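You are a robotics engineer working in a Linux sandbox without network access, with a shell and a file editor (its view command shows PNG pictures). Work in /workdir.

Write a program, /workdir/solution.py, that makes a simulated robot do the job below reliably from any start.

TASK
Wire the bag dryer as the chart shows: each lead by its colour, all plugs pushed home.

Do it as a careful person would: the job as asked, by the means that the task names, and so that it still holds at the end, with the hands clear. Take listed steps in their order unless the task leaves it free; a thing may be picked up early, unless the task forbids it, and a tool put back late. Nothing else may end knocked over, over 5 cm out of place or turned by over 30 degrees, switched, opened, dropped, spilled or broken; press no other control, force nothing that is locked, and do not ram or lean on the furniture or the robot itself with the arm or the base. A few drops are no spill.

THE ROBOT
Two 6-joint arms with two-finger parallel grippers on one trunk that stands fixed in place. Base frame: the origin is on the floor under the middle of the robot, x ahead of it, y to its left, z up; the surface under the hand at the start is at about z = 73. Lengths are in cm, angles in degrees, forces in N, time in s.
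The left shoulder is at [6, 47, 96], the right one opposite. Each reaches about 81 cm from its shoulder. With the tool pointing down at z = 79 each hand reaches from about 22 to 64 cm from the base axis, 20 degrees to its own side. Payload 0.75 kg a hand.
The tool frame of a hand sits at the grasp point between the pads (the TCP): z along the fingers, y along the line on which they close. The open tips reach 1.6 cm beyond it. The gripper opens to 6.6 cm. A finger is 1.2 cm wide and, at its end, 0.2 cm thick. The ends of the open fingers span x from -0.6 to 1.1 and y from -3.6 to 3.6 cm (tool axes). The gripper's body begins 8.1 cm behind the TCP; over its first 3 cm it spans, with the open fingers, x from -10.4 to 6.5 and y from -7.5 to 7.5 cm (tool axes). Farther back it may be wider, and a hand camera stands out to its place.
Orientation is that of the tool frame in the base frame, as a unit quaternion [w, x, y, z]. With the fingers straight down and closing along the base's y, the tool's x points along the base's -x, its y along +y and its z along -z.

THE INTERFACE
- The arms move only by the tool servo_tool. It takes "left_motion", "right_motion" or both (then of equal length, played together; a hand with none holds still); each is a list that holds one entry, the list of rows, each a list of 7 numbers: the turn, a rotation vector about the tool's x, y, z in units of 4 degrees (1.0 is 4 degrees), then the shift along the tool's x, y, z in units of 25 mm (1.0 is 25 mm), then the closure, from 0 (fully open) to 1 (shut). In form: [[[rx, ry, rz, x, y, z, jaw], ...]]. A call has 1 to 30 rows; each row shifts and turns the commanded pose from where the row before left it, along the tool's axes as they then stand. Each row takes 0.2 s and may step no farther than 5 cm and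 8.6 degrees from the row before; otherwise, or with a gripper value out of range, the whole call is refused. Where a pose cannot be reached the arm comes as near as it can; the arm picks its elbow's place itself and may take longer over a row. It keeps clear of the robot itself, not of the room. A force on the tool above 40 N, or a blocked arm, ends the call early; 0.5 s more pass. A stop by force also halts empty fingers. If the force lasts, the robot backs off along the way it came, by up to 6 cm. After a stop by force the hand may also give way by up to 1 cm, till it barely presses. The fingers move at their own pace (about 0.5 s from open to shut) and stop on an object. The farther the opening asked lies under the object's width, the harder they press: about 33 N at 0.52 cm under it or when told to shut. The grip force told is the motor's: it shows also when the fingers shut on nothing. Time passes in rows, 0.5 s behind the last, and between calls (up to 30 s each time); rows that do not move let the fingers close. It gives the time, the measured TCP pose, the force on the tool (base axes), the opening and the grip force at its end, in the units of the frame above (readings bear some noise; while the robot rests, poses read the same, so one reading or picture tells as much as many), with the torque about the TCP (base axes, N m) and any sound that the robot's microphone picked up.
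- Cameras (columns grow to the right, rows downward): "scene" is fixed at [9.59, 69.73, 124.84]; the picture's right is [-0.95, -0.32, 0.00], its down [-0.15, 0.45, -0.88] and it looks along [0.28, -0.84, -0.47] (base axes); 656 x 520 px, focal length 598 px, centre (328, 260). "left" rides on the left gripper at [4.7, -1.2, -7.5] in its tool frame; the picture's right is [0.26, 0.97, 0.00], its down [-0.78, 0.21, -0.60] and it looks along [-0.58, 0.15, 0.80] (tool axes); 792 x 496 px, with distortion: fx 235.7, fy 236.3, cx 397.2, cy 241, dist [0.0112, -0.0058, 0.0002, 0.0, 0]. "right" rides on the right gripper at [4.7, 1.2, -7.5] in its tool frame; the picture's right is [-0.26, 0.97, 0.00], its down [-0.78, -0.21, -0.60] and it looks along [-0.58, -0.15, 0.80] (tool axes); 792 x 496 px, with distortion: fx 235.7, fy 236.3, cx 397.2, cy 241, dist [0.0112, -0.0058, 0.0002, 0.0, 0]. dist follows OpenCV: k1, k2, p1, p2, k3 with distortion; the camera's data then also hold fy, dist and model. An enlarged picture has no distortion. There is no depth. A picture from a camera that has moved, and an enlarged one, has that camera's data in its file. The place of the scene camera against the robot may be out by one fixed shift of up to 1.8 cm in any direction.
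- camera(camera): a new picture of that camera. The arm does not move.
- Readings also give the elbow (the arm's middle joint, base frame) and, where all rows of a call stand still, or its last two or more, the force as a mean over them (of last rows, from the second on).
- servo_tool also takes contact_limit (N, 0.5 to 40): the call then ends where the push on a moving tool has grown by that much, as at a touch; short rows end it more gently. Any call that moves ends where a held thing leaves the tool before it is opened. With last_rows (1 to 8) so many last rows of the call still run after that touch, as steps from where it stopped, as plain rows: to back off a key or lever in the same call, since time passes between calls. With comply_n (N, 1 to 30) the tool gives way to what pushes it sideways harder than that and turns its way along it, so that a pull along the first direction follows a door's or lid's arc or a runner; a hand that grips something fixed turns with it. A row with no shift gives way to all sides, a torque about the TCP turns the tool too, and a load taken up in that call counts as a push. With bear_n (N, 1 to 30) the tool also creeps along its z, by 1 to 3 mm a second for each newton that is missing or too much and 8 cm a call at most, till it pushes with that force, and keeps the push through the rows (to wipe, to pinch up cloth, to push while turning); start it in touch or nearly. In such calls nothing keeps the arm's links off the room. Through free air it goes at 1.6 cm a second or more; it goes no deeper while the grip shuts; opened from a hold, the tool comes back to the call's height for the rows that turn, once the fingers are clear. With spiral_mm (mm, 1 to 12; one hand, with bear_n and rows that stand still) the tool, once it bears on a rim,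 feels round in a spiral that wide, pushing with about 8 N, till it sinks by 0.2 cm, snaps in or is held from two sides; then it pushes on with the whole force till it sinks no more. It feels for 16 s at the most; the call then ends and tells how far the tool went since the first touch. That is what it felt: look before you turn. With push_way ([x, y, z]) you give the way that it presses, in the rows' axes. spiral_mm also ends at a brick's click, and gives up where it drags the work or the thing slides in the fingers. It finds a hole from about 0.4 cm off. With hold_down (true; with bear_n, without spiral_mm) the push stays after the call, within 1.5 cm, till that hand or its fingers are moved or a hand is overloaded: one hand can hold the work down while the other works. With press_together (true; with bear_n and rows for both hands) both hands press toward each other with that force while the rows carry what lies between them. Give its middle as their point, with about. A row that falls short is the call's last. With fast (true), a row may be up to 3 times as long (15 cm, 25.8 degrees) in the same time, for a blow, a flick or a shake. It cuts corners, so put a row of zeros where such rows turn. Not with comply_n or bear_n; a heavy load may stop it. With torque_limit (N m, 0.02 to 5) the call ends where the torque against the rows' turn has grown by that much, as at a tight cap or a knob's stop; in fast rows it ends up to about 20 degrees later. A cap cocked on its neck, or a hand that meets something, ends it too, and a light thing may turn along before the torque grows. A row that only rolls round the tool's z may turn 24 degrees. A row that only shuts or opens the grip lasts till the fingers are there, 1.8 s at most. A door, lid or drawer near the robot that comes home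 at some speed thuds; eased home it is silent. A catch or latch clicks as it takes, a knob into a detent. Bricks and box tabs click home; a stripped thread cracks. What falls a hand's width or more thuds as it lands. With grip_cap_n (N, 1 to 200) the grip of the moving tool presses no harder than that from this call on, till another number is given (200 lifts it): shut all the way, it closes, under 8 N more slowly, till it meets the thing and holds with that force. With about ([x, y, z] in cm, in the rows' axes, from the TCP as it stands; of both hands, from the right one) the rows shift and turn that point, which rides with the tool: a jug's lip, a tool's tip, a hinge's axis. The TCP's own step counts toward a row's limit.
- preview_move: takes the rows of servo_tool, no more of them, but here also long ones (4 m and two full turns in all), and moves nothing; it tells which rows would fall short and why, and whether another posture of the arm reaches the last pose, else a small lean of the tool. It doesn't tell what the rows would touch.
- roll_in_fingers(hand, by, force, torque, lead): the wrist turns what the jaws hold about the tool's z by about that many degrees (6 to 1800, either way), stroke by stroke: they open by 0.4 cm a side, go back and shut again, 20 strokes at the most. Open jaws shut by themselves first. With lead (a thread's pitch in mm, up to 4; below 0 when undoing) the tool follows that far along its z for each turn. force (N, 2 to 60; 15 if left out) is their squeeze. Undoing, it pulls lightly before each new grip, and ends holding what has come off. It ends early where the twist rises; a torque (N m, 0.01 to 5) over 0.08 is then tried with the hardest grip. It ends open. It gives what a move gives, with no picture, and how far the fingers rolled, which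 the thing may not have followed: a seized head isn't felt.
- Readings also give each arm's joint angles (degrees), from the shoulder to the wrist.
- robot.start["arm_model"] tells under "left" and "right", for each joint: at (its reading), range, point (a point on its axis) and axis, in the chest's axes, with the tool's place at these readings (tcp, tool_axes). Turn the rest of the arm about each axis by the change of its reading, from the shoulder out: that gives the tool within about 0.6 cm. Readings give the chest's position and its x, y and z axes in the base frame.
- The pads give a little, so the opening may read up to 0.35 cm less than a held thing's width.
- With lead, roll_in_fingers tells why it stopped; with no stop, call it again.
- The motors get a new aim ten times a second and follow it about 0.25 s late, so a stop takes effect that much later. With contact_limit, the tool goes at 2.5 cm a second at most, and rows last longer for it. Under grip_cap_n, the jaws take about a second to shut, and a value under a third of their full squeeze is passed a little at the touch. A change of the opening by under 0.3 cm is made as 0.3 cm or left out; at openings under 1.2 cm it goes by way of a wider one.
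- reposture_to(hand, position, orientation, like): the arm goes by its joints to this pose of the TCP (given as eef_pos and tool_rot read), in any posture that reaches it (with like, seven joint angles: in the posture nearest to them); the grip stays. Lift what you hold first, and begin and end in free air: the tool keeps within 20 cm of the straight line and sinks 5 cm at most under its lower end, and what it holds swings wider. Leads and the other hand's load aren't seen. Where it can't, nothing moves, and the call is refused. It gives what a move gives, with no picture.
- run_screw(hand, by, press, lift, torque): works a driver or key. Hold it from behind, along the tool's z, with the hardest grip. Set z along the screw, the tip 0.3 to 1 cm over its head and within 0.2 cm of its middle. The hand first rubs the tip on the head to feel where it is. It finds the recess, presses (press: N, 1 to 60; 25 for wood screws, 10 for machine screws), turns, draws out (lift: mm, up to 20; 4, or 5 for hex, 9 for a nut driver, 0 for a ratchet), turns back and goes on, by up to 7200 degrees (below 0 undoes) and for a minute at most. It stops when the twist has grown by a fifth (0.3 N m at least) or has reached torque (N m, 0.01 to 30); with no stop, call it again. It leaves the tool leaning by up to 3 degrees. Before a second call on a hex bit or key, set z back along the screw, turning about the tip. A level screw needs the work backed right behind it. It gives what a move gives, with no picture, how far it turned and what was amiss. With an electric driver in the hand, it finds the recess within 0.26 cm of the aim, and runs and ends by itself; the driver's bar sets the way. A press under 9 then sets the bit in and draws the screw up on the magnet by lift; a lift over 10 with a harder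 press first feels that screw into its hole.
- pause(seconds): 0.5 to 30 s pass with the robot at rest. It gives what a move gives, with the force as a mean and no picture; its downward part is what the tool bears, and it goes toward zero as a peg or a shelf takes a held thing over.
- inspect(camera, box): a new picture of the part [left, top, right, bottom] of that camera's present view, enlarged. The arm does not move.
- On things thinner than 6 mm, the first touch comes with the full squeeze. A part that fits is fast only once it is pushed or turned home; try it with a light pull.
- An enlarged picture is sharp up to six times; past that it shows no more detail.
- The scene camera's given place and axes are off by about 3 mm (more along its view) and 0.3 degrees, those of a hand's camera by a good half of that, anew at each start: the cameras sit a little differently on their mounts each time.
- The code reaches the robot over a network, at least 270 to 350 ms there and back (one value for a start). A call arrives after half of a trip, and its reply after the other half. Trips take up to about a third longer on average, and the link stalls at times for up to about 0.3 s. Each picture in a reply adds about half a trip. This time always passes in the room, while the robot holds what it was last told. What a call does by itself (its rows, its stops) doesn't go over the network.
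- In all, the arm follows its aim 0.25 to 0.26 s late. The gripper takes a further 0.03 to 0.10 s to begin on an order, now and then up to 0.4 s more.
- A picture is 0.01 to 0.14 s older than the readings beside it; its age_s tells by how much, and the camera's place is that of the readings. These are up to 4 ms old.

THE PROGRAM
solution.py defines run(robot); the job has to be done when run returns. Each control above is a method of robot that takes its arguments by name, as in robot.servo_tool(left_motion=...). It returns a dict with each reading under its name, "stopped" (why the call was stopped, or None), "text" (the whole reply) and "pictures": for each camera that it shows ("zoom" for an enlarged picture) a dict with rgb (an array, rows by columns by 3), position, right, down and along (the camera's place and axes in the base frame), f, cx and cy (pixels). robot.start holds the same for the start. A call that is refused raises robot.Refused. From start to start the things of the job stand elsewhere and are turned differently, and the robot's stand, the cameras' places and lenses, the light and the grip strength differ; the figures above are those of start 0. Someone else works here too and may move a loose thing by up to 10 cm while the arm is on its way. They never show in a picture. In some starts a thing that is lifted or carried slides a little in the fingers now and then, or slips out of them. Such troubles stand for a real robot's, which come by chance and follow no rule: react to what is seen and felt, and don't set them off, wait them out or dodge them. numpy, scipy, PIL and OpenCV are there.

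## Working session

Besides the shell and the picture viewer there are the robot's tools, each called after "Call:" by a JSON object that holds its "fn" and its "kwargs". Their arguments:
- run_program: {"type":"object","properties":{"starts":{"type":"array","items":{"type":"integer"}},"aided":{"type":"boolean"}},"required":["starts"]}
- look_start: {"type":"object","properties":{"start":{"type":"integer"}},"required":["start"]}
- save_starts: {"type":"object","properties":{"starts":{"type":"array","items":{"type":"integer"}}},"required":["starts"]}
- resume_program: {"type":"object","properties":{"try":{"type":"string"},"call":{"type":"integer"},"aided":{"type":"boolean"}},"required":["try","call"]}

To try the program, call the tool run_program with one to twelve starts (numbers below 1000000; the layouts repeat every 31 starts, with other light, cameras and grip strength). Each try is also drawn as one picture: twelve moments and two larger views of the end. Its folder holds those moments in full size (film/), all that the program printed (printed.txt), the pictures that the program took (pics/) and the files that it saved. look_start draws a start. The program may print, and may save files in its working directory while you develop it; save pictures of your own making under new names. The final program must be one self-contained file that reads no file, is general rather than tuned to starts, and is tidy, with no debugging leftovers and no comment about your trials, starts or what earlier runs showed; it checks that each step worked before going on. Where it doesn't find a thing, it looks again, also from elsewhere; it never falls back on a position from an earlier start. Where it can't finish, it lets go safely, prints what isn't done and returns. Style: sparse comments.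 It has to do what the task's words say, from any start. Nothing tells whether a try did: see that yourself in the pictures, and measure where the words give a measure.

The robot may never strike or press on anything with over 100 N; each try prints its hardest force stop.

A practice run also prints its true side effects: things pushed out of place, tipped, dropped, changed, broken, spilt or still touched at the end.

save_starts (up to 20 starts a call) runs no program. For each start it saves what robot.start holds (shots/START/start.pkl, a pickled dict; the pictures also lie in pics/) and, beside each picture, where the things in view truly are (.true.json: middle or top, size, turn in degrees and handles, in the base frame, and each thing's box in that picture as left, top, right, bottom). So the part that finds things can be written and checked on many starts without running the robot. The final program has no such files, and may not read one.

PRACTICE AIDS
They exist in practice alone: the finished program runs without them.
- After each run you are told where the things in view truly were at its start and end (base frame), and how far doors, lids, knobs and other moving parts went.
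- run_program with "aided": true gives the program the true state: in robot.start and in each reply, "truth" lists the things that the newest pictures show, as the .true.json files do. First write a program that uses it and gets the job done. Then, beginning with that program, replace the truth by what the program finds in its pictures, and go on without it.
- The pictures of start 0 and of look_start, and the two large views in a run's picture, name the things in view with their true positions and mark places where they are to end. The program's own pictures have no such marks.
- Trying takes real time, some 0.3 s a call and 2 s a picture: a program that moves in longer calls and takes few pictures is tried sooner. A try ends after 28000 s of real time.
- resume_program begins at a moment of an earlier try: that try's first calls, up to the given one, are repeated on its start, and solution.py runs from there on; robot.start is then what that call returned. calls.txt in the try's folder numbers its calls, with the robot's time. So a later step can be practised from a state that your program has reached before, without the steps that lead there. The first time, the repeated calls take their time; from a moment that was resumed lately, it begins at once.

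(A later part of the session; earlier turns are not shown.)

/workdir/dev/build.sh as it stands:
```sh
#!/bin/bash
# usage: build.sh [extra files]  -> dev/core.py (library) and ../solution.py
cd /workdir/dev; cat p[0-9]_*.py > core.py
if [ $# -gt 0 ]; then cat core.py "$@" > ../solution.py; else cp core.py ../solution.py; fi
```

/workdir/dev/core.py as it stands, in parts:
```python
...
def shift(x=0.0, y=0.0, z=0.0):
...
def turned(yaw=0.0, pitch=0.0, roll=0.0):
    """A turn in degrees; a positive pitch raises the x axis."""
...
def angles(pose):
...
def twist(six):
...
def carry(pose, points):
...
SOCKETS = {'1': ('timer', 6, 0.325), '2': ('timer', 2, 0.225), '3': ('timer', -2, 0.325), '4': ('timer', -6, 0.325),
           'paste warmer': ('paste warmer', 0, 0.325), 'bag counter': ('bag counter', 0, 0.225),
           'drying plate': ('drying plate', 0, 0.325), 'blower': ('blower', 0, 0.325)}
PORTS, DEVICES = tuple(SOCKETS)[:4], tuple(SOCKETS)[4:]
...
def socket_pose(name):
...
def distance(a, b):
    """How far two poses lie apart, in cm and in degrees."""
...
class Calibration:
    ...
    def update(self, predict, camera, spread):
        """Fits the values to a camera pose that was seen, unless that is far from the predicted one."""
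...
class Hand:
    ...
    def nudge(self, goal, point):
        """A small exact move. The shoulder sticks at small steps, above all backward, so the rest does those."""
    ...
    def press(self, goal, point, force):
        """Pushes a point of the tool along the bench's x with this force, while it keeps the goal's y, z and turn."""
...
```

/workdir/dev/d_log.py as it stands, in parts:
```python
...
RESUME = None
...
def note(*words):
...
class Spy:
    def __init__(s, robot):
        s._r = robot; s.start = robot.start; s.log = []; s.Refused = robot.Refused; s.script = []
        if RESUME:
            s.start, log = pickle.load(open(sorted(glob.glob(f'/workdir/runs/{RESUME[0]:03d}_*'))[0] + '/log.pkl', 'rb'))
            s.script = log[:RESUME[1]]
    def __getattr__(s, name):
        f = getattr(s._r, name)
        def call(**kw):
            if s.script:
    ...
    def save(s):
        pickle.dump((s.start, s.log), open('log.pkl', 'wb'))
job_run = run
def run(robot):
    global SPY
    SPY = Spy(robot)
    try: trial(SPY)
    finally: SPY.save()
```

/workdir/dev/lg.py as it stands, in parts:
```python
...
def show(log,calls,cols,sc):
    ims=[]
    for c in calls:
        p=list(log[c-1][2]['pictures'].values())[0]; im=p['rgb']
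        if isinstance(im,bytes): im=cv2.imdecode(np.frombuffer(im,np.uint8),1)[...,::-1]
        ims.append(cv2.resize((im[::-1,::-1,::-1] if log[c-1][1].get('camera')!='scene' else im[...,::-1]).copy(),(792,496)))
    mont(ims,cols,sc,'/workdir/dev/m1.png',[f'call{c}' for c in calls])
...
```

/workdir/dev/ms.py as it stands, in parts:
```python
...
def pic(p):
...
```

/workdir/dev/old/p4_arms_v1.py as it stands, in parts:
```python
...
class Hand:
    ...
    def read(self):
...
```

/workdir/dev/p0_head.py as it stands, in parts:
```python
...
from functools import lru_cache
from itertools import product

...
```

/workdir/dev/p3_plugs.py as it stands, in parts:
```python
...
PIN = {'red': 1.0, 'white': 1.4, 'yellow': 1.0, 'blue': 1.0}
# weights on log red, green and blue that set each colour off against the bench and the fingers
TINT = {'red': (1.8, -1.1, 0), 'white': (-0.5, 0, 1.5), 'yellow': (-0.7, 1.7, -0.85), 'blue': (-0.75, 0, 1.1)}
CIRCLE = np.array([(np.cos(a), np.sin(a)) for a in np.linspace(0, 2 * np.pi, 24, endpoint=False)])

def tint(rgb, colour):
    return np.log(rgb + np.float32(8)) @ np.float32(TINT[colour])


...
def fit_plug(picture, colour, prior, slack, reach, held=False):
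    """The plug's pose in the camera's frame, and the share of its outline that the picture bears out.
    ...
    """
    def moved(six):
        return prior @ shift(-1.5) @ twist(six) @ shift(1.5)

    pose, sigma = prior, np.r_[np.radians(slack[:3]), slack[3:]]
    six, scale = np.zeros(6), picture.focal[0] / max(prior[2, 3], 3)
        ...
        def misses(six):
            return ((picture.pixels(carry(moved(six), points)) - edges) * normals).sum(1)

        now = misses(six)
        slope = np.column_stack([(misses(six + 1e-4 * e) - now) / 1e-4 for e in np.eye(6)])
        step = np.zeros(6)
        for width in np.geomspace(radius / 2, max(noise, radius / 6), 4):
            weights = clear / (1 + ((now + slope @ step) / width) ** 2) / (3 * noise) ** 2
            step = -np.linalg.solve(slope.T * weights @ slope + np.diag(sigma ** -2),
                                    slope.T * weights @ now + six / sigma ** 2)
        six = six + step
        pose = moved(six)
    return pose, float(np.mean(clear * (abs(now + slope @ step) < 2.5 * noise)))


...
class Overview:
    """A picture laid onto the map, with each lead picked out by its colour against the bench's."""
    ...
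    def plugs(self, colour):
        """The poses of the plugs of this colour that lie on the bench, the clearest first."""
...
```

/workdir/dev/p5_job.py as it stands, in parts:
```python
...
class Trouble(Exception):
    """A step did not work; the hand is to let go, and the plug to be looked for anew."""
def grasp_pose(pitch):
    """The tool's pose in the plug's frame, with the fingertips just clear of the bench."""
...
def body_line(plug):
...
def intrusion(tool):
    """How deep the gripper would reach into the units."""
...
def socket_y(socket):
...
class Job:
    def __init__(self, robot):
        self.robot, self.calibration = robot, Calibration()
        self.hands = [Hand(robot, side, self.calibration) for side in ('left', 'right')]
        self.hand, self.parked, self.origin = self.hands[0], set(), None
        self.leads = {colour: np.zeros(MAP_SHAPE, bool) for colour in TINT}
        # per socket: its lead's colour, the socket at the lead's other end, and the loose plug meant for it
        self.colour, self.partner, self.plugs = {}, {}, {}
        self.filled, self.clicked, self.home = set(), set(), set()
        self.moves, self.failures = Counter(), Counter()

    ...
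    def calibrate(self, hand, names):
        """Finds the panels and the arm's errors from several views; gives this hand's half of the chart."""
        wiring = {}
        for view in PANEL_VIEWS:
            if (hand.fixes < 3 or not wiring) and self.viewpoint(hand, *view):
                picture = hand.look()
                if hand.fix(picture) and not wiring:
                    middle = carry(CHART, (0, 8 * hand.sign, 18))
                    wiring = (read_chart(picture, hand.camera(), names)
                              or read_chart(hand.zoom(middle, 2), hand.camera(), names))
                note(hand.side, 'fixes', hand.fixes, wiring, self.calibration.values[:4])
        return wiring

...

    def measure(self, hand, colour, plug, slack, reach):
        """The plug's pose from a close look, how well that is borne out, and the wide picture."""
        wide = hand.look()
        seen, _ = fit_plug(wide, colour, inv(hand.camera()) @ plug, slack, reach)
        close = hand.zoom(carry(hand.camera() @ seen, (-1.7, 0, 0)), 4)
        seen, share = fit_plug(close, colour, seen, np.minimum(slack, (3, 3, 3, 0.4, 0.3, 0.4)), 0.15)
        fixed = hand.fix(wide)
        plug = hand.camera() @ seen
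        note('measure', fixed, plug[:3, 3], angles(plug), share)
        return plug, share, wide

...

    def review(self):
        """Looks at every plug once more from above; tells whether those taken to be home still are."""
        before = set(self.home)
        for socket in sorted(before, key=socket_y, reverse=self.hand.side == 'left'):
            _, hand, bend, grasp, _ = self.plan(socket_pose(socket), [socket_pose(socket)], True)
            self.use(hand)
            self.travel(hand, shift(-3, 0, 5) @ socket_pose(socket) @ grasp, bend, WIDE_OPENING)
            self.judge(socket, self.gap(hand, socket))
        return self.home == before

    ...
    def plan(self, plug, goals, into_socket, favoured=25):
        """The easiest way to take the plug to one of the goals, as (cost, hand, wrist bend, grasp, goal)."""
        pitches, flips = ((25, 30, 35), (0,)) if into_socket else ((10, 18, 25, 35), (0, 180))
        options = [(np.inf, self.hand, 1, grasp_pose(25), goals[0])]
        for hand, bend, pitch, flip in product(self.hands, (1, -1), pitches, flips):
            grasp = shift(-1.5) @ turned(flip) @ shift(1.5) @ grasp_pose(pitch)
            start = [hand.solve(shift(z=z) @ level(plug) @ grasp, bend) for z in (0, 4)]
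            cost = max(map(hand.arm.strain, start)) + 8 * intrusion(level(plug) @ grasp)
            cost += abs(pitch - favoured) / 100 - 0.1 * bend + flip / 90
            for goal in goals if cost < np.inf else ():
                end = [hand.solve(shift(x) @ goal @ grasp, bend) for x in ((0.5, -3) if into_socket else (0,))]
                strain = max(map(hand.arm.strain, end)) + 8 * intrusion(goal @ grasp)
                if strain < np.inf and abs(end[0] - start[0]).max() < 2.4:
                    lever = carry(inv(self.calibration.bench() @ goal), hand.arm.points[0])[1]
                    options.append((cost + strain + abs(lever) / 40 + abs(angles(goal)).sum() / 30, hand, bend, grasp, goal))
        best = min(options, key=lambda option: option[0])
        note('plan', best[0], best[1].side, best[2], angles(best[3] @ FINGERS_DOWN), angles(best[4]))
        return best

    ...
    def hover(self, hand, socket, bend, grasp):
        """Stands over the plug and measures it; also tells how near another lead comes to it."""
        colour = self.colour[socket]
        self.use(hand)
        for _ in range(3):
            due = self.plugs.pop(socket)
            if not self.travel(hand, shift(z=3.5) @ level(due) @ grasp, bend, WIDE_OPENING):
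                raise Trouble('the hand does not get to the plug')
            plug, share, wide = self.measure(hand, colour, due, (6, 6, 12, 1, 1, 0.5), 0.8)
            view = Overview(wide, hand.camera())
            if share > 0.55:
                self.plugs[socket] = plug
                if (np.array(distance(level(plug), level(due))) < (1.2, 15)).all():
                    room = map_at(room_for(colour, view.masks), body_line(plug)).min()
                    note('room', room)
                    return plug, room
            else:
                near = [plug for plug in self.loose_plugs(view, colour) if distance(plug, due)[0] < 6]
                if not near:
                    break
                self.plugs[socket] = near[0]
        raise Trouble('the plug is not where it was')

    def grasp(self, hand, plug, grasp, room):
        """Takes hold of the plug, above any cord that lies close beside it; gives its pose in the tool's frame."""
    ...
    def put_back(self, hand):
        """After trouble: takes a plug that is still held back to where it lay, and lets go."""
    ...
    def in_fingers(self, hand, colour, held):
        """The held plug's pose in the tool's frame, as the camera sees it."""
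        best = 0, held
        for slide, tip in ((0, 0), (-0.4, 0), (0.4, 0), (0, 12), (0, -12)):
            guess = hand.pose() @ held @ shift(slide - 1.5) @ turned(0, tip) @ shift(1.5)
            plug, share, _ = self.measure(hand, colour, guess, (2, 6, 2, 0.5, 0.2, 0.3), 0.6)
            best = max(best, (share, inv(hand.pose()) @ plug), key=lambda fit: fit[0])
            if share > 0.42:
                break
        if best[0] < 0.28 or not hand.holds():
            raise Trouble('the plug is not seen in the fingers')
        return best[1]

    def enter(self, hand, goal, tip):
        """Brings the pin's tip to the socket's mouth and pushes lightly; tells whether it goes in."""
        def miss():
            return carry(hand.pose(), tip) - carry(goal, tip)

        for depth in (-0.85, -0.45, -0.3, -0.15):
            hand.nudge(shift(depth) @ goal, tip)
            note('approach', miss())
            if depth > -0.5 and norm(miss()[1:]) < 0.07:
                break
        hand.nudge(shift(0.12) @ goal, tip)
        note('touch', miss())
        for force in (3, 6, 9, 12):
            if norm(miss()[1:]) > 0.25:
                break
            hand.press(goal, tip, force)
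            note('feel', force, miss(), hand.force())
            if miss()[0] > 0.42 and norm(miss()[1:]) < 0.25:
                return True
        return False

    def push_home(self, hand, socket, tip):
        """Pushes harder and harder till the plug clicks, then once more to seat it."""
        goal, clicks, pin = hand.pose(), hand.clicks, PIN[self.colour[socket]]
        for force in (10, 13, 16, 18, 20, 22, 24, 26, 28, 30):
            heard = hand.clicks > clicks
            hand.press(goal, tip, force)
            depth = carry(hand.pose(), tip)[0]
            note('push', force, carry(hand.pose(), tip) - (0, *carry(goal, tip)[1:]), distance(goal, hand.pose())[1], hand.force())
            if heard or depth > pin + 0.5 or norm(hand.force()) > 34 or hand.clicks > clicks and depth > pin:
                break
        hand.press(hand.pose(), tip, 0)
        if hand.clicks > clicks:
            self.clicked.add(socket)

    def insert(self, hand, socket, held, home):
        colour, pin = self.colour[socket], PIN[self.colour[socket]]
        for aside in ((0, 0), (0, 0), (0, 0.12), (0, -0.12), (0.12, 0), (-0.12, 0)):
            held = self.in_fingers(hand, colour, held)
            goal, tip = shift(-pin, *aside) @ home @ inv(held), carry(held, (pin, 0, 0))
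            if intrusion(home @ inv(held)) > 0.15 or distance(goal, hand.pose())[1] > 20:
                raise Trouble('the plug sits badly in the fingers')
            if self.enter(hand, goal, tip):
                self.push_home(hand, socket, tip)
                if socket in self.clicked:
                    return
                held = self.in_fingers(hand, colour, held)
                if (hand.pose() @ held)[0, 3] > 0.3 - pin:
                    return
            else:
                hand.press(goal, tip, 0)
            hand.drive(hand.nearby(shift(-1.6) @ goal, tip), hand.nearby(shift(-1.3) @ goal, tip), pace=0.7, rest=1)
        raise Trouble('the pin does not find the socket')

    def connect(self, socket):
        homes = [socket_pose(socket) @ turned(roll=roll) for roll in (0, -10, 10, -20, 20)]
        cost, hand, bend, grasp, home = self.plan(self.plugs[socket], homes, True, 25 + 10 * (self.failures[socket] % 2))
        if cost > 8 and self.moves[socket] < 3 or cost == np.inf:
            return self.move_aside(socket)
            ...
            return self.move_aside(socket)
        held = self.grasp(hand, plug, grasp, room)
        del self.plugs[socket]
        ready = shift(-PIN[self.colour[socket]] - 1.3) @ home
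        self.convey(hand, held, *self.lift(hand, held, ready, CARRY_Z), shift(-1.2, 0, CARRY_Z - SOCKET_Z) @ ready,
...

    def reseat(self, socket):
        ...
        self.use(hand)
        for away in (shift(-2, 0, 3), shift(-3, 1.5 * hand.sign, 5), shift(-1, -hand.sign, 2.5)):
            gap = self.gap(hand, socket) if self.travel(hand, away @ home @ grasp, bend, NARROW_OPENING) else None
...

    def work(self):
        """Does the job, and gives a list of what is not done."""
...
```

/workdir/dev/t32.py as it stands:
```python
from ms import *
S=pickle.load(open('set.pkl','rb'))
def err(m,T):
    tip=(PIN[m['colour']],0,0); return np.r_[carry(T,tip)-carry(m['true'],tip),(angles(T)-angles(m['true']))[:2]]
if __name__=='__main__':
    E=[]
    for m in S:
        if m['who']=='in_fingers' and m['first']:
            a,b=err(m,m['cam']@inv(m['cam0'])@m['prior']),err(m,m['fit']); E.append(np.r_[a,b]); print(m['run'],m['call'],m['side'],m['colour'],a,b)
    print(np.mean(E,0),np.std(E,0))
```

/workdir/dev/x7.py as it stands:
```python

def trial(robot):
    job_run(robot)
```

```bash
cd /workdir/dev; sed -i "s/'blue': (-0.75, 0, 1.1)}/'blue': (-0.75, 0, 0.95)}/" p3_plugs.py; cp p5_job.py old/p5_job_v2.py; python3 - <<'E'
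s=open('p3_plugs.py').read()
s=s.replace('''def tint(rgb, colour):''','''def about_middle(move):
    """A move in a plug's frame that turns it about the middle of its body, where the fingers hold it."""
    return shift(-1.5) @ move @ shift(1.5)


def tint(rgb, colour):''')
s=s.replace('''    def moved(six):
        return prior @ shift(-1.5) @ twist(six) @ shift(1.5)

''','')
s=s.replace("carry(moved(six), points)","carry(prior @ about_middle(twist(six)), points)").replace("pose = moved(six)","pose = prior @ about_middle(twist(six))")
open('p3_plugs.py','w').write(s)

s=open('p5_job.py').read()
def rep(a,b):
    global s
    assert s.count(a)==1,(s.count(a),a)
    s=s.replace(a,b)
def between(a,b,new):
    global s
    i=s.index(a); j=s.index(b,i); s=s[:i]+new+s[j:]
rep("self.moves, self.failures = Counter(), Counter()","self.moves, self.pushes, self.failures = Counter(), Counter(), Counter()")
rep('''                picture = hand.look()
                if hand.fix(picture) and not wiring:''','''                picture = hand.look()
                if hand.fixes and not wiring:''') if False else None
between("    def measure(self","    def review(self",'''    def measure(self, hand, colour, plug, slack, moves=(np.eye(4),), held=False):
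        """The plug's pose from a close look, and how well that is borne out; it may have made one of the moves."""
        close, best = hand.zoom(body_line(plug)[1], 4), (plug, 0)
        for move in moves:
            seen, share = fit_plug(close, colour, inv(hand.camera()) @ plug @ move, slack, 0.3, held)
            if share > best[1] + 0.04:
                best = hand.camera() @ seen, share
            if share > 0.85:
                break
        note('measure', best[0][:3, 3], angles(best[0]), best[1])
        return best

    def gap(self, hand, socket):
        """How far the plug stands out of its socket; None if it is not seen there."""
        if not hand.fix(hand.look()):
            return None
        plug, share = self.measure(hand, self.colour[socket], socket_pose(socket), (10, 0.7, 0.7, 0.6, 0.1, 0.07),
                                   [shift(x) for x in (0, -0.35, -0.7, -1.05)])
        return -plug[0, 3] if share > 0.45 else None

    def judge(self, socket, gap):
        """Notes whether the socket's plug is home: it has clicked and stands flush, or goes no farther."""
        note('RESULT', socket, socket in self.clicked, gap)
        if socket in self.clicked:
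            limit = 0.13 if self.pushes[socket] < 2 else 0.25
        else:
            limit = -1 if self.pushes[socket] < 3 else 0.1
        if gap is not None and gap < limit:
            self.home.add(socket)
        else:
            self.home.discard(socket)

''')
rep("grasp = shift(-1.5) @ turned(flip) @ shift(1.5) @ grasp_pose(pitch)","grasp = about_middle(turned(flip)) @ grasp_pose(pitch)")
rep("+ 8 * intrusion(goal @ grasp)","+ 8 * intrusion(goal @ about_middle(turned(0, -2)) @ grasp)")
rep('''            plug, share, wide = self.measure(hand, colour, due, (6, 6, 12, 1, 1, 0.5), 0.8)
            view = Overview(wide, hand.camera())
''','''            wide = hand.look()
            hand.fix(wide)
            view = Overview(wide, hand.camera())
            seen, _ = fit_plug(wide, colour, inv(view.camera) @ due, (6, 6, 12, 1, 1, 0.5), 0.8)
            plug, share = self.measure(hand, colour, view.camera @ seen, (3, 3, 3, 0.4, 0.3, 0.4))
''')
between("        best = 0, held\n","    def enter(self",'''        slips = [shift(x, 0, z) for x, z in ((0, 0), (-0.5, 0), (0.5, 0), (0, -0.5), (0, 0.4), (0.5, -0.7))]
        slips += [about_middle(turned(0, pitch)) for pitch in (-12, 12, -24, 24)]
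        hand.fix(hand.look())
        plug, share = self.measure(hand, colour, hand.pose() @ held, (1.5, 4, 1.5, 0.2, 0.2, 0.2), slips, True)
        if share < 0.4 or not hand.holds():
            raise Trouble('the plug is not seen in the fingers')
        return inv(hand.pose()) @ plug

''')
rep("hand.nudge(shift(0.12) @ goal, tip)","hand.nudge(shift(0.18) @ goal, tip)")
between('''        """Pushes harder and harder''',"    def insert(self",'''        """Pushes harder and harder till the plug clicks, then once more to seat it."""
        goal, clicks = hand.pose(), hand.clicks
        self.pushes[socket] += 1
        for force in (10, 13, *range(16, 31 if self.pushes[socket] > 1 else 27, 2)):
            heard = hand.clicks > clicks
            hand.press(goal, tip, force)
            off = carry(hand.pose(), tip) - (PIN[self.colour[socket]], *carry(goal, tip)[1:])
            note('push', force, off, distance(goal, hand.pose())[1], hand.force())
            if heard or off[0] > 0.4 or abs(off[2]) > 0.3 or norm(hand.force()) > 34:
                break
        hand.press(hand.pose(), tip, 0)
        if hand.clicks > clicks:
            self.clicked.add(socket)

''')
rep('''                if (hand.pose() @ held)[0, 3] > 0.3 - pin:
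                    return
''','''                if (hand.pose() @ held)[0, 3] > 0.3 - pin and abs(angles(hand.pose() @ held)[1]) < 15:
                    return
''')
rep("        held = self.grasp(hand, plug, grasp, room)\n        del self.plugs[socket]\n","        held = self.grasp(hand, plug, grasp, room)\n        del self.plugs[socket], self.pushes[socket]\n")
rep("(shift(-2, 0, 3), shift(-3, 1.5 * hand.sign, 5), shift(-1, -hand.sign, 2.5))","(shift(-2, 0, 3), shift(-4, 0, 5), shift(-1.5, 0, 2), shift(-6, 0, 8))")
between("    def work(self):","def run(robot)",'''    def proceed(self):
        for action, socket in islice(iter(self.next_step, None), 50):
            note('=== next', action.__name__, socket)
            try:
                action(socket)
            except (Trouble, self.robot.Refused) as trouble:
                print(f'{self.colour[socket]} plug for {socket}: {trouble}')
                self.failures[socket] += 1
                self.plugs.pop(socket, None)
                self.put_back(self.hand)

    def work(self):
        """Does the job, and gives a list of what is not done."""
        ports, devices = (self.calibrate(hand, names) for hand, names in zip(self.hands, (PORTS, DEVICES)))
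        if not ports or not devices:
            return ['the panels or the chart could not be made out, so no lead is plugged in']
        for colour, port in ports.items():
            self.colour.update({port: colour, devices[colour]: colour})
            self.partner.update({port: devices[colour], devices[colour]: port})
        self.proceed()
        for _ in range(2):
            if self.review():
                break
            self.proceed()
        return [f'the {colour} plug is not home in {"port " * (socket in PORTS)}{socket}'
                for socket, colour in self.colour.items() if socket not in self.home]


''')
open('p5_job.py','w').write(s)
s=open('p0_head.py').read(); s=s.replace("import product","import islice, product"); open('p0_head.py','w').write(s)
s=open('d_log.py').read()
s=s.replace('''        pickle.dump((s.start, s.log), open('log.pkl', 'wb'))''','''        for n, k, r in s.log:
            for p in r.get('pictures', {}).values():
                if not isinstance(p['rgb'], bytes): p['rgb'] = cv2.imencode('.png', np.ascontiguousarray(p['rgb']))[1].tobytes()
        pickle.dump((s.start, s.log), open('log.pkl', 'wb'))''')
s=s.replace('''            s.script = log[:RESUME[1]]''','''            s.script = log[:RESUME[1]]
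            for n, k, r in s.script:
                for p in r.get('pictures', {}).values():
                    if isinstance(p['rgb'], bytes): p['rgb'] = cv2.imdecode(np.frombuffer(p['rgb'], np.uint8), 1)''')
s=s.replace("sorted(glob.glob(f'/workdir/runs/{RESUME[0]:03d}_*'))[0]","'/workdir/runs/' + RESUME[0]")
open('d_log.py','w').write(s)
s=open('lg.py').read()
s=s.replace("cv2.imdecode(np.frombuffer(im,np.uint8),1)[...,::-1]","cv2.imdecode(np.frombuffer(im,np.uint8),1)")
open('lg.py','w').write(s)
E
./build.sh; python3 t23.py | tail -9
cat > t36.py <<'E'
from t32 import *
import time
rng=np.random.default_rng(0)
class Hd:
    def __init__(s,m): s.m=m; s.z=pic(m['zoom'])
    def zoom(s,*a): return s.z
    def camera(s): return s.m['cam']
    def pose(s): return s.m['tool']
    def fix(s,*a): return True
    def look(s): return None
    def holds(s): return True
J=Job.__new__(Job); t0=time.time()
for amp in (0,1):
    E=[]
    for m in S:
        if m['who']!='in_fingers': continue
        h=Hd(m); held=inv(m['tool0'])@m['prior']
        if amp:
            if not m['first']: continue
            d=rng.uniform(-.6,.6,2); held=held@about_middle(shift(d[0],0,d[1])@turned(0,rng.uniform(-12,12)))
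        try: e=err(m,m['tool']@J.in_fingers(h,m['colour'],held)); E.append(e)
        except Trouble: print('trouble',m['run'],m['call'],angles(m['true'])); continue
        if (abs(e)>(.2,.15,.15,2,3)).any(): print(amp,m['run'],m['call'],m['colour'],e)
    print(amp,len(E),np.mean(E,0),np.std(E,0),time.time()-t0)
E=[]
for m in S:
    if m['who']=='gap' and m['call']<400:
        sock=min(SOCKETS,key=lambda s:abs(socket_y(s)-m['prior'][1,3])); J.colour={sock:m['colour']}
        g=J.gap(Hd(m),sock)
        if g is None or abs(g+m['fit'][0,3])>.05: print(m['run'],m['call'],sock,g,-m['fit'][0,3],-m['true'][0,3])
E
python3 t36.py
```

```text
23 left [('miss', 'red', array([-18.,  29.]))]
23 right [('miss', 'yellow', array([-15.,  -7.]))]
25 left [('false', 'white', array([ -4., -11.]))]
29 left [('false', 'white', array([-20.,   4.]))]
red 67 [ 0.05  0.02 -0.04 -0.68] [0.13 0.19 0.1  2.6 ]
white 68 [ 0.06  0.07 -0.05  0.11] [0.17 0.19 0.1  1.86]
yellow 67 [ 0.08 -0.04 -0.09 -0.28] [0.19 0.22 0.14 2.69]
blue 68 [ 0.05  0.01 -0.02  0.31] [0.13 0.16 0.07 2.65]
13.890827894210815
0 17_14 46 yellow [ 0.28 -0.06 -0.06  0.74  4.34]
0 17_14 64 yellow [ 0.48 -0.08 -0.15  0.78  7.83]
0 17_14 275 white [-0.03  0.01  0.15 -0.04  1.18]
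0 17_5 57 yellow [ 0.27 -0.02 -0.13  0.77  4.03]
0 17_5 76 yellow [ 0.4  -0.04 -0.16  1.16  5.65]
0 17_5 269 yellow [ 0.07 -0.   -0.01  0.49  3.49]
0 17_6 46 yellow [ 0.25  0.01 -0.03  0.8   5.27]
0 17_6 54 yellow [ 0.32  0.02 -0.06  0.56  6.14]
0 17_6 62 yellow [ 0.27 -0.03 -0.02  0.94  5.86]
0 17_6 70 yellow [ 0.29  0.02 -0.13  0.65  5.04]
trouble 17_6 86 [ -0.04 -57.     0.  ]
0 17_6 398 red [ 0.25  0.02 -0.1   0.69  3.55]
0 17_6 408 red [ 0.25  0.01 -0.11  0.45  3.21]
0 17_6 427 red [ 0.39 -0.09 -0.12  1.09  5.76]
0 56 [ 0.08  0.   -0.01  0.2   1.23] [0.13 0.04 0.06 0.45 2.17] 6.137145757675171
1 17_14 96 blue [-0.14  0.07  0.01 -0.25 -3.21]
1 17_14 147 white [ 0.03  0.08 -0.34  1.96 -4.14]
1 17_14 180 red [ 0.35 -0.06 -0.06 -1.16  4.49]
1 17_14 275 white [ 0.01 -0.03  0.43 -1.    6.49]
1 17_20 254 red [ 0.22  0.03 -0.07 -0.11  1.39]
1 17_5 316 red [-0.22 -0.05  0.05  0.33 -3.94]
1 17_6 37 yellow [ 0.23  0.03 -0.03  0.97  3.65]
1 17_6 196 red [ 0.21  0.02 -0.04 -0.04  2.54]
1 17_6 282 blue [-0.    0.34  0.96  3.76 12.41]
1 35 [0.02 0.02 0.03 0.23 0.53] [0.13 0.07 0.19 0.81 2.94] 11.463499307632446
17_20 166 4 -0.042249139626349574 -0.09906621872381827 0.016540265113729635
17_20 270 1 -0.012566930955696165 -0.06481465910742834 0.09462039016730106
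17_20 310 1 0.004601278100530237 -0.05361551626054606 0.0939807759053477
17_20 327 blower 0.06154167463711424 -0.012558237868770306 0.06353883281997641
17_20 342 paste warmer 0.04356991798728593 -0.029360081451612174 0.051941185236618725
17_20 364 4 -0.025794907481603957 -0.07834371809276242 0.016540265113729635
17_20 380 paste warmer 0.06722219403363106 0.15606553046716343 0.051941185236618725
17_20 385 paste warmer 0.04597410767238408 -0.014263731154171566 0.051941185236618725
17_5 238 blower -0.09242129550723455 -0.019378347992818235 -0.009762472501533281
17_5 368 paste warmer 0.02699583321225596 -0.0400525094075288 0.1406926731685687
17_5 397 paste warmer 0.024670583430445703 -0.04049956901672935 0.1406926731685687
```

```bash
cd /workdir/dev; cat > t37.py <<'E'
from t32 import *
import time
H=[m for m in S if m['who']=='in_fingers' and m['true'][2,0]>-.5]
for m in H: m['z']=pic(m['zoom'])
slips = [shift(x, 0, z) for x, z in ((0, 0), (-0.5, 0), (0.5, 0), (0, -0.5), (0, 0.4), (0.5, -0.7))]+[about_middle(turned(0, pitch)) for pitch in (-12, 12, -24, 24)]
def meas(m,prior,slack,stop,again):
    best=(prior,0)
    for mv in slips:
        T,sh=fit_plug(m['z'],m['colour'],prior@mv,slack,.3,True)
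        for _ in range(again): T,sh=fit_plug(m['z'],m['colour'],T,slack,.12,True)
        if sh>best[1]+.04: best=T,sh
        if sh>stop: break
    return best
for slack,stop,again in (((1.5,8,1.5,.5,.2,.5),.85,0),((1.5,8,1.5,.5,.2,.5),.93,0),((1.5,8,1.5,.5,.2,.5),.93,1),((1,12,1,.8,.2,.8),.93,0)):
  rng=np.random.default_rng(0)
  for amp in (0,1):
    E=[]
    for m in H:
        prior=inv(m['cam0'])@m['prior']
        if amp:
            if not m['first']: continue
            d=rng.uniform(-.6,.6,2); prior=prior@about_middle(shift(d[0],0,d[1])@turned(0,rng.uniform(-12,12)))
        T,sh=meas(m,prior,slack,stop,again); e=err(m,m['cam']@T); E.append(np.r_[e,sh])
        if (abs(e)>(.25,.15,.2,2,4)).any(): print('   ',amp,m['run'],m['call'],m['colour'],e,round(sh,2))
    print(slack,stop,again,amp,np.mean(E,0),np.std(E,0),np.min(E,0)[-1])
E
python3 t37.py
```

```text
    0 17_14 64 yellow [ 0.4  -0.06 -0.12  0.73  6.53] 0.85
(1.5, 8, 1.5, 0.5, 0.2, 0.5) 0.85 0 0 [ 0.05  0.01 -0.    0.17  0.83  0.85] [0.09 0.04 0.06 0.44 1.41 0.11] 0.5413030611093679
    1 17_14 180 red [ 0.33 -0.08 -0.07 -1.2   3.93] 0.71
    1 17_6 282 blue [-0.05  0.35  0.97  3.75 11.78] 0.5
(1.5, 8, 1.5, 0.5, 0.2, 0.5) 0.85 0 1 [0.03 0.02 0.03 0.2  0.68 0.82] [0.09 0.07 0.17 0.73 2.24 0.13] 0.5021617031820385
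    0 17_14 64 yellow [ 0.4  -0.06 -0.12  0.73  6.53] 0.85
(1.5, 8, 1.5, 0.5, 0.2, 0.5) 0.93 0 0 [ 0.05  0.01 -0.    0.17  0.83  0.85] [0.09 0.04 0.06 0.44 1.41 0.11] 0.5413030611093679
    1 17_14 180 red [ 0.33 -0.08 -0.07 -1.2   3.93] 0.71
    1 17_6 282 blue [-0.05  0.35  0.97  3.75 11.78] 0.5
(1.5, 8, 1.5, 0.5, 0.2, 0.5) 0.93 0 1 [0.03 0.02 0.03 0.2  0.67 0.82] [0.1  0.07 0.17 0.72 2.24 0.13] 0.5021617031820385
    0 17_14 64 yellow [ 0.28 -0.03 -0.08  0.57  4.41] 0.84
(1.5, 8, 1.5, 0.5, 0.2, 0.5) 0.93 1 0 [0.03 0.01 0.   0.16 0.63 0.85] [0.08 0.04 0.05 0.45 1.21 0.12] 0.5324148561171858
    1 17_6 282 blue [-0.08  0.36  0.97  3.83 11.25] 0.48
(1.5, 8, 1.5, 0.5, 0.2, 0.5) 0.93 1 1 [0.02 0.01 0.04 0.2  0.69 0.82] [0.07 0.07 0.17 0.71 2.05 0.13] 0.4841952912442368
    0 17_14 64 yellow [ 0.34 -0.05 -0.1   0.62  5.46] 0.85
(1, 12, 1, 0.8, 0.2, 0.8) 0.93 0 0 [ 0.03  0.01 -0.    0.13  0.54  0.85] [0.09 0.04 0.05 0.45 1.26 0.11] 0.547969985524454
    1 17_6 282 blue [-0.03  0.23  0.52  1.8   3.97] 0.46
(1, 12, 1, 0.8, 0.2, 0.8) 0.93 0 1 [0.02 0.01 0.02 0.16 0.39 0.82] [0.07 0.06 0.1  0.45 1.11 0.13] 0.4550780946226798
```

```bash
cd /workdir/dev; python3 - <<'E'
s=open('p5_job.py').read()
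s=s.replace("for x, z in ((0, 0), (-0.5, 0), (0.5, 0), (0, -0.5), (0, 0.4), (0.5, -0.7))]","for x, z in product((0, -0.5, 0.5), repeat=2)]")
s=s.replace("(1.5, 4, 1.5, 0.2, 0.2, 0.2), slips","(1.2, 10, 1.2, 0.7, 0.2, 0.7), slips").replace("if share < 0.4 or not hand.holds()","if share < 0.45 or not hand.holds()")
open('p5_job.py','w').write(s)
E
./build.sh; python3 t36.py | grep -v "^17_"; ./build.sh d_log.py x7.py; rm -f ../runs/017_start{14,20}/log.pkl; python3 layouts.py | cut -c1-200
```

```text
0 17_14 64 yellow [ 0.34 -0.05 -0.1   0.65  5.53]
0 17_5 49 yellow [ 0.17  0.05 -0.03  0.71  3.02]
0 17_5 57 yellow [ 0.21 -0.02 -0.12  0.63  2.85]
0 17_6 54 yellow [ 0.16  0.05 -0.02  0.43  3.11]
trouble 17_6 86 [ -0.04 -57.     0.  ]
0 56 [ 0.04  0.01 -0.    0.14  0.6 ] [0.09 0.04 0.05 0.45 1.27] 7.925137519836426
1 17_5 49 yellow [ 0.18  0.05 -0.03  0.71  3.08]
1 35 [0.02 0.01 0.01 0.12 0.27] [0.07 0.04 0.04 0.33 0.92] 13.725022792816162
0 ([70.4, -0.6], 2.0)  R (36,28) (36,2) 0° W (37,21) (38,6) 4° Y (42,-9) (39,-24) -12° B (38,-4) (38,-31) 2° 
1 []  R (40,31) (39,4) -3° W (34,25) (37,9) 17° Y (37,-9) (34,-24) -14° B (34,-5) (37,-32) 7° 
2 []  R (41,27) (41,-0) 2° W (42,20) (41,4) -4° Y (39,-5) (43,-20) 18° B (36,-10) (46,-35) 22° 
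3 []  R (39,28) (31,2) -16° W (35,23) (34,8) -3° Y (31,-7) (36,-21) 19° B (44,5) (43,-22) -2° 
4 ([71.9, 10.0], 0.0)  R (39,40) (42,14) 7° W (40,32) (34,19) -4° Y (42,2) (37,-13) -20° B (38,9) (42,-18) 10° 
5 []  R (34,29) (42,3) 17° W (34,25) (36,10) 9° Y (40,-12) (39,-27) -1° B (33,6) (41,-20) 17° 
6 ([76.3, -16.3], 1.0)  R (39,18) (43,-8) 8° W (45,12) (43,-3) -7° Y (46,-20) (42,-35) -13° B (46,-12) (44,-39) -5° 
7 ([70.3, 0.8], 5.0)  R (34,29) (36,2) 3° W (34,22) (39,7) 18° Y (42,-9) (39,-24) -11° B (43,-5) (38,-31) -11° 
8 ([69.9, 0.2], 4.0)  R (39,28) (36,1) -5° W (35,21) (34,6) -5° Y (30,-10) (39,-23) 29° B (43,-4) (36,-29) -16° 
9 []  R (41,24) (38,-3) -5° W (34,17) (30,3) -13° Y (36,-13) (38,-27) 1° B (43,-11) (41,-38) -8° 
10 ([71.9, -10.0], 0.0)  R (39,18) (31,-8) -18° W (40,10) (43,-5) 11° Y (36,-20) (37,-36) 3° B (42,-15) (37,-42) -11° 
11 []  R (40,30) (33,4) -16° W (41,25) (35,11) -24° Y (33,-10) (41,-23) 23° B (43,-6) (41,-33) -4° 
12 []  R (45,36) (37,10) -16° W (42,30) (44,14) 5° Y (44,-5) (44,-20) 1° B (43,2) (43,-25) 0° 
13 []  R (35,36) (39,10) 9° W (41,32) (42,16) 3° Y (38,-5) (43,-19) 18° B (36,3) (34,-24) -5° 
14 ([70.9, 9.7], 1.0)  R (38,38) (40,11) 4° W (32,31) (32,15) -1° Y (32,4) (37,-11) 19° B (43,1) (41,-26) -3° 
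15 ([71.3, 5.1], 1.0)  R (37,34) (35,7) -4° W (41,26) (39,11) -10° Y (32,4) (32,-12) 0° B (40,-1) (41,-28) 3° 
16 []  R (37,30) (44,4) 14° W (35,16) (37,1) 7° Y (35,-9) (31,-24) -15° B (38,-3) (34,-30) -9° 
17 ([71.6, 1.1], -1.0)  R (39,31) (41,4) 2° W (33,24) (35,9) 13° Y (35,-8) (39,-23) 14° B (43,-4) (32,-29) -25° 
18 []  R (40,30) (41,3) 4° W (43,26) (40,11) -14° Y (40,-11) (31,-24) -38° B (35,-2) (35,-29) -1° 
19 ([70.6, -4.8], 2.0)  R (39,23) (34,-4) -10° W (37,17) (40,2) 11° Y (44,-12) (37,-26) -23° B (41,-5) (35,-31) -13° 
20 ([71.5, 0.4], 0.0)  R (41,28) (37,1) -9° W (32,21) (36,7) 16° Y (31,-9) (38,-23) 27° B (43,-8) (37,-35) -11° 
21 ([70.0, 10.5], 5.0)  R (33,38) (36,11) 6° W (33,29) (41,16) 31° Y (38,-1) (34,-16) -16° B (39,6) (39,-21) 3° 
22 ([71.6, 5.7], 0.0)  R (38,36) (36,10) -4° W (39,29) (36,14) -8° Y (39,6) (39,-10) -8° B (44,-4) (37,-30) -10° 
23 ([71.9, 0.0], 0.0)  R (31,29) (40,4) 20° W (38,23) (35,8) -15° Y (34,-8) (40,-22) 24° B (38,-2) (36,-28) -4° 
24 ([71.6, -2.2], 0.0)  R (40,30) (44,4) 8° W (46,22) (36,10) -37° Y (33,-10) (38,-24) 22° B (33,-4) (38,-30) 11° 
25 ([72.0, -10.4], 0.0)  R (40,17) (35,-9) -11° W (33,12) (38,-2) 22° Y (36,-18) (30,-32) -21° B (36,-14) (41,-41) 7° 
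26 []  R (39,34) (43,8) 16° W (42,30) (41,14) -3° Y (46,-4) (46,-20) -1° B (43,4) (37,-23) -15° 
27 []  R (39,26) (36,-1) -8° W (47,32) (40,19) -28° Y (45,-6) (40,-20) -18° B (44,0) (46,-26) 5° 
28 []  R (44,27) (47,-0) 5° W (46,19) (44,4) -9° Y (47,-12) (39,-25) -34° B (42,-7) (37,-34) -10° 
29 ([70.6, 3.7], 1.0)  R (40,36) (42,10) 3° W (30,20) (32,5) 7° Y (38,-2) (32,-17) -22° B (40,6) (42,-21) 3° 
30 []  R (41,32) (42,6) 1° W (38,26) (43,11) 19° Y (44,-2) (44,-17) 0° B (34,4) (42,-22) 18° 
```

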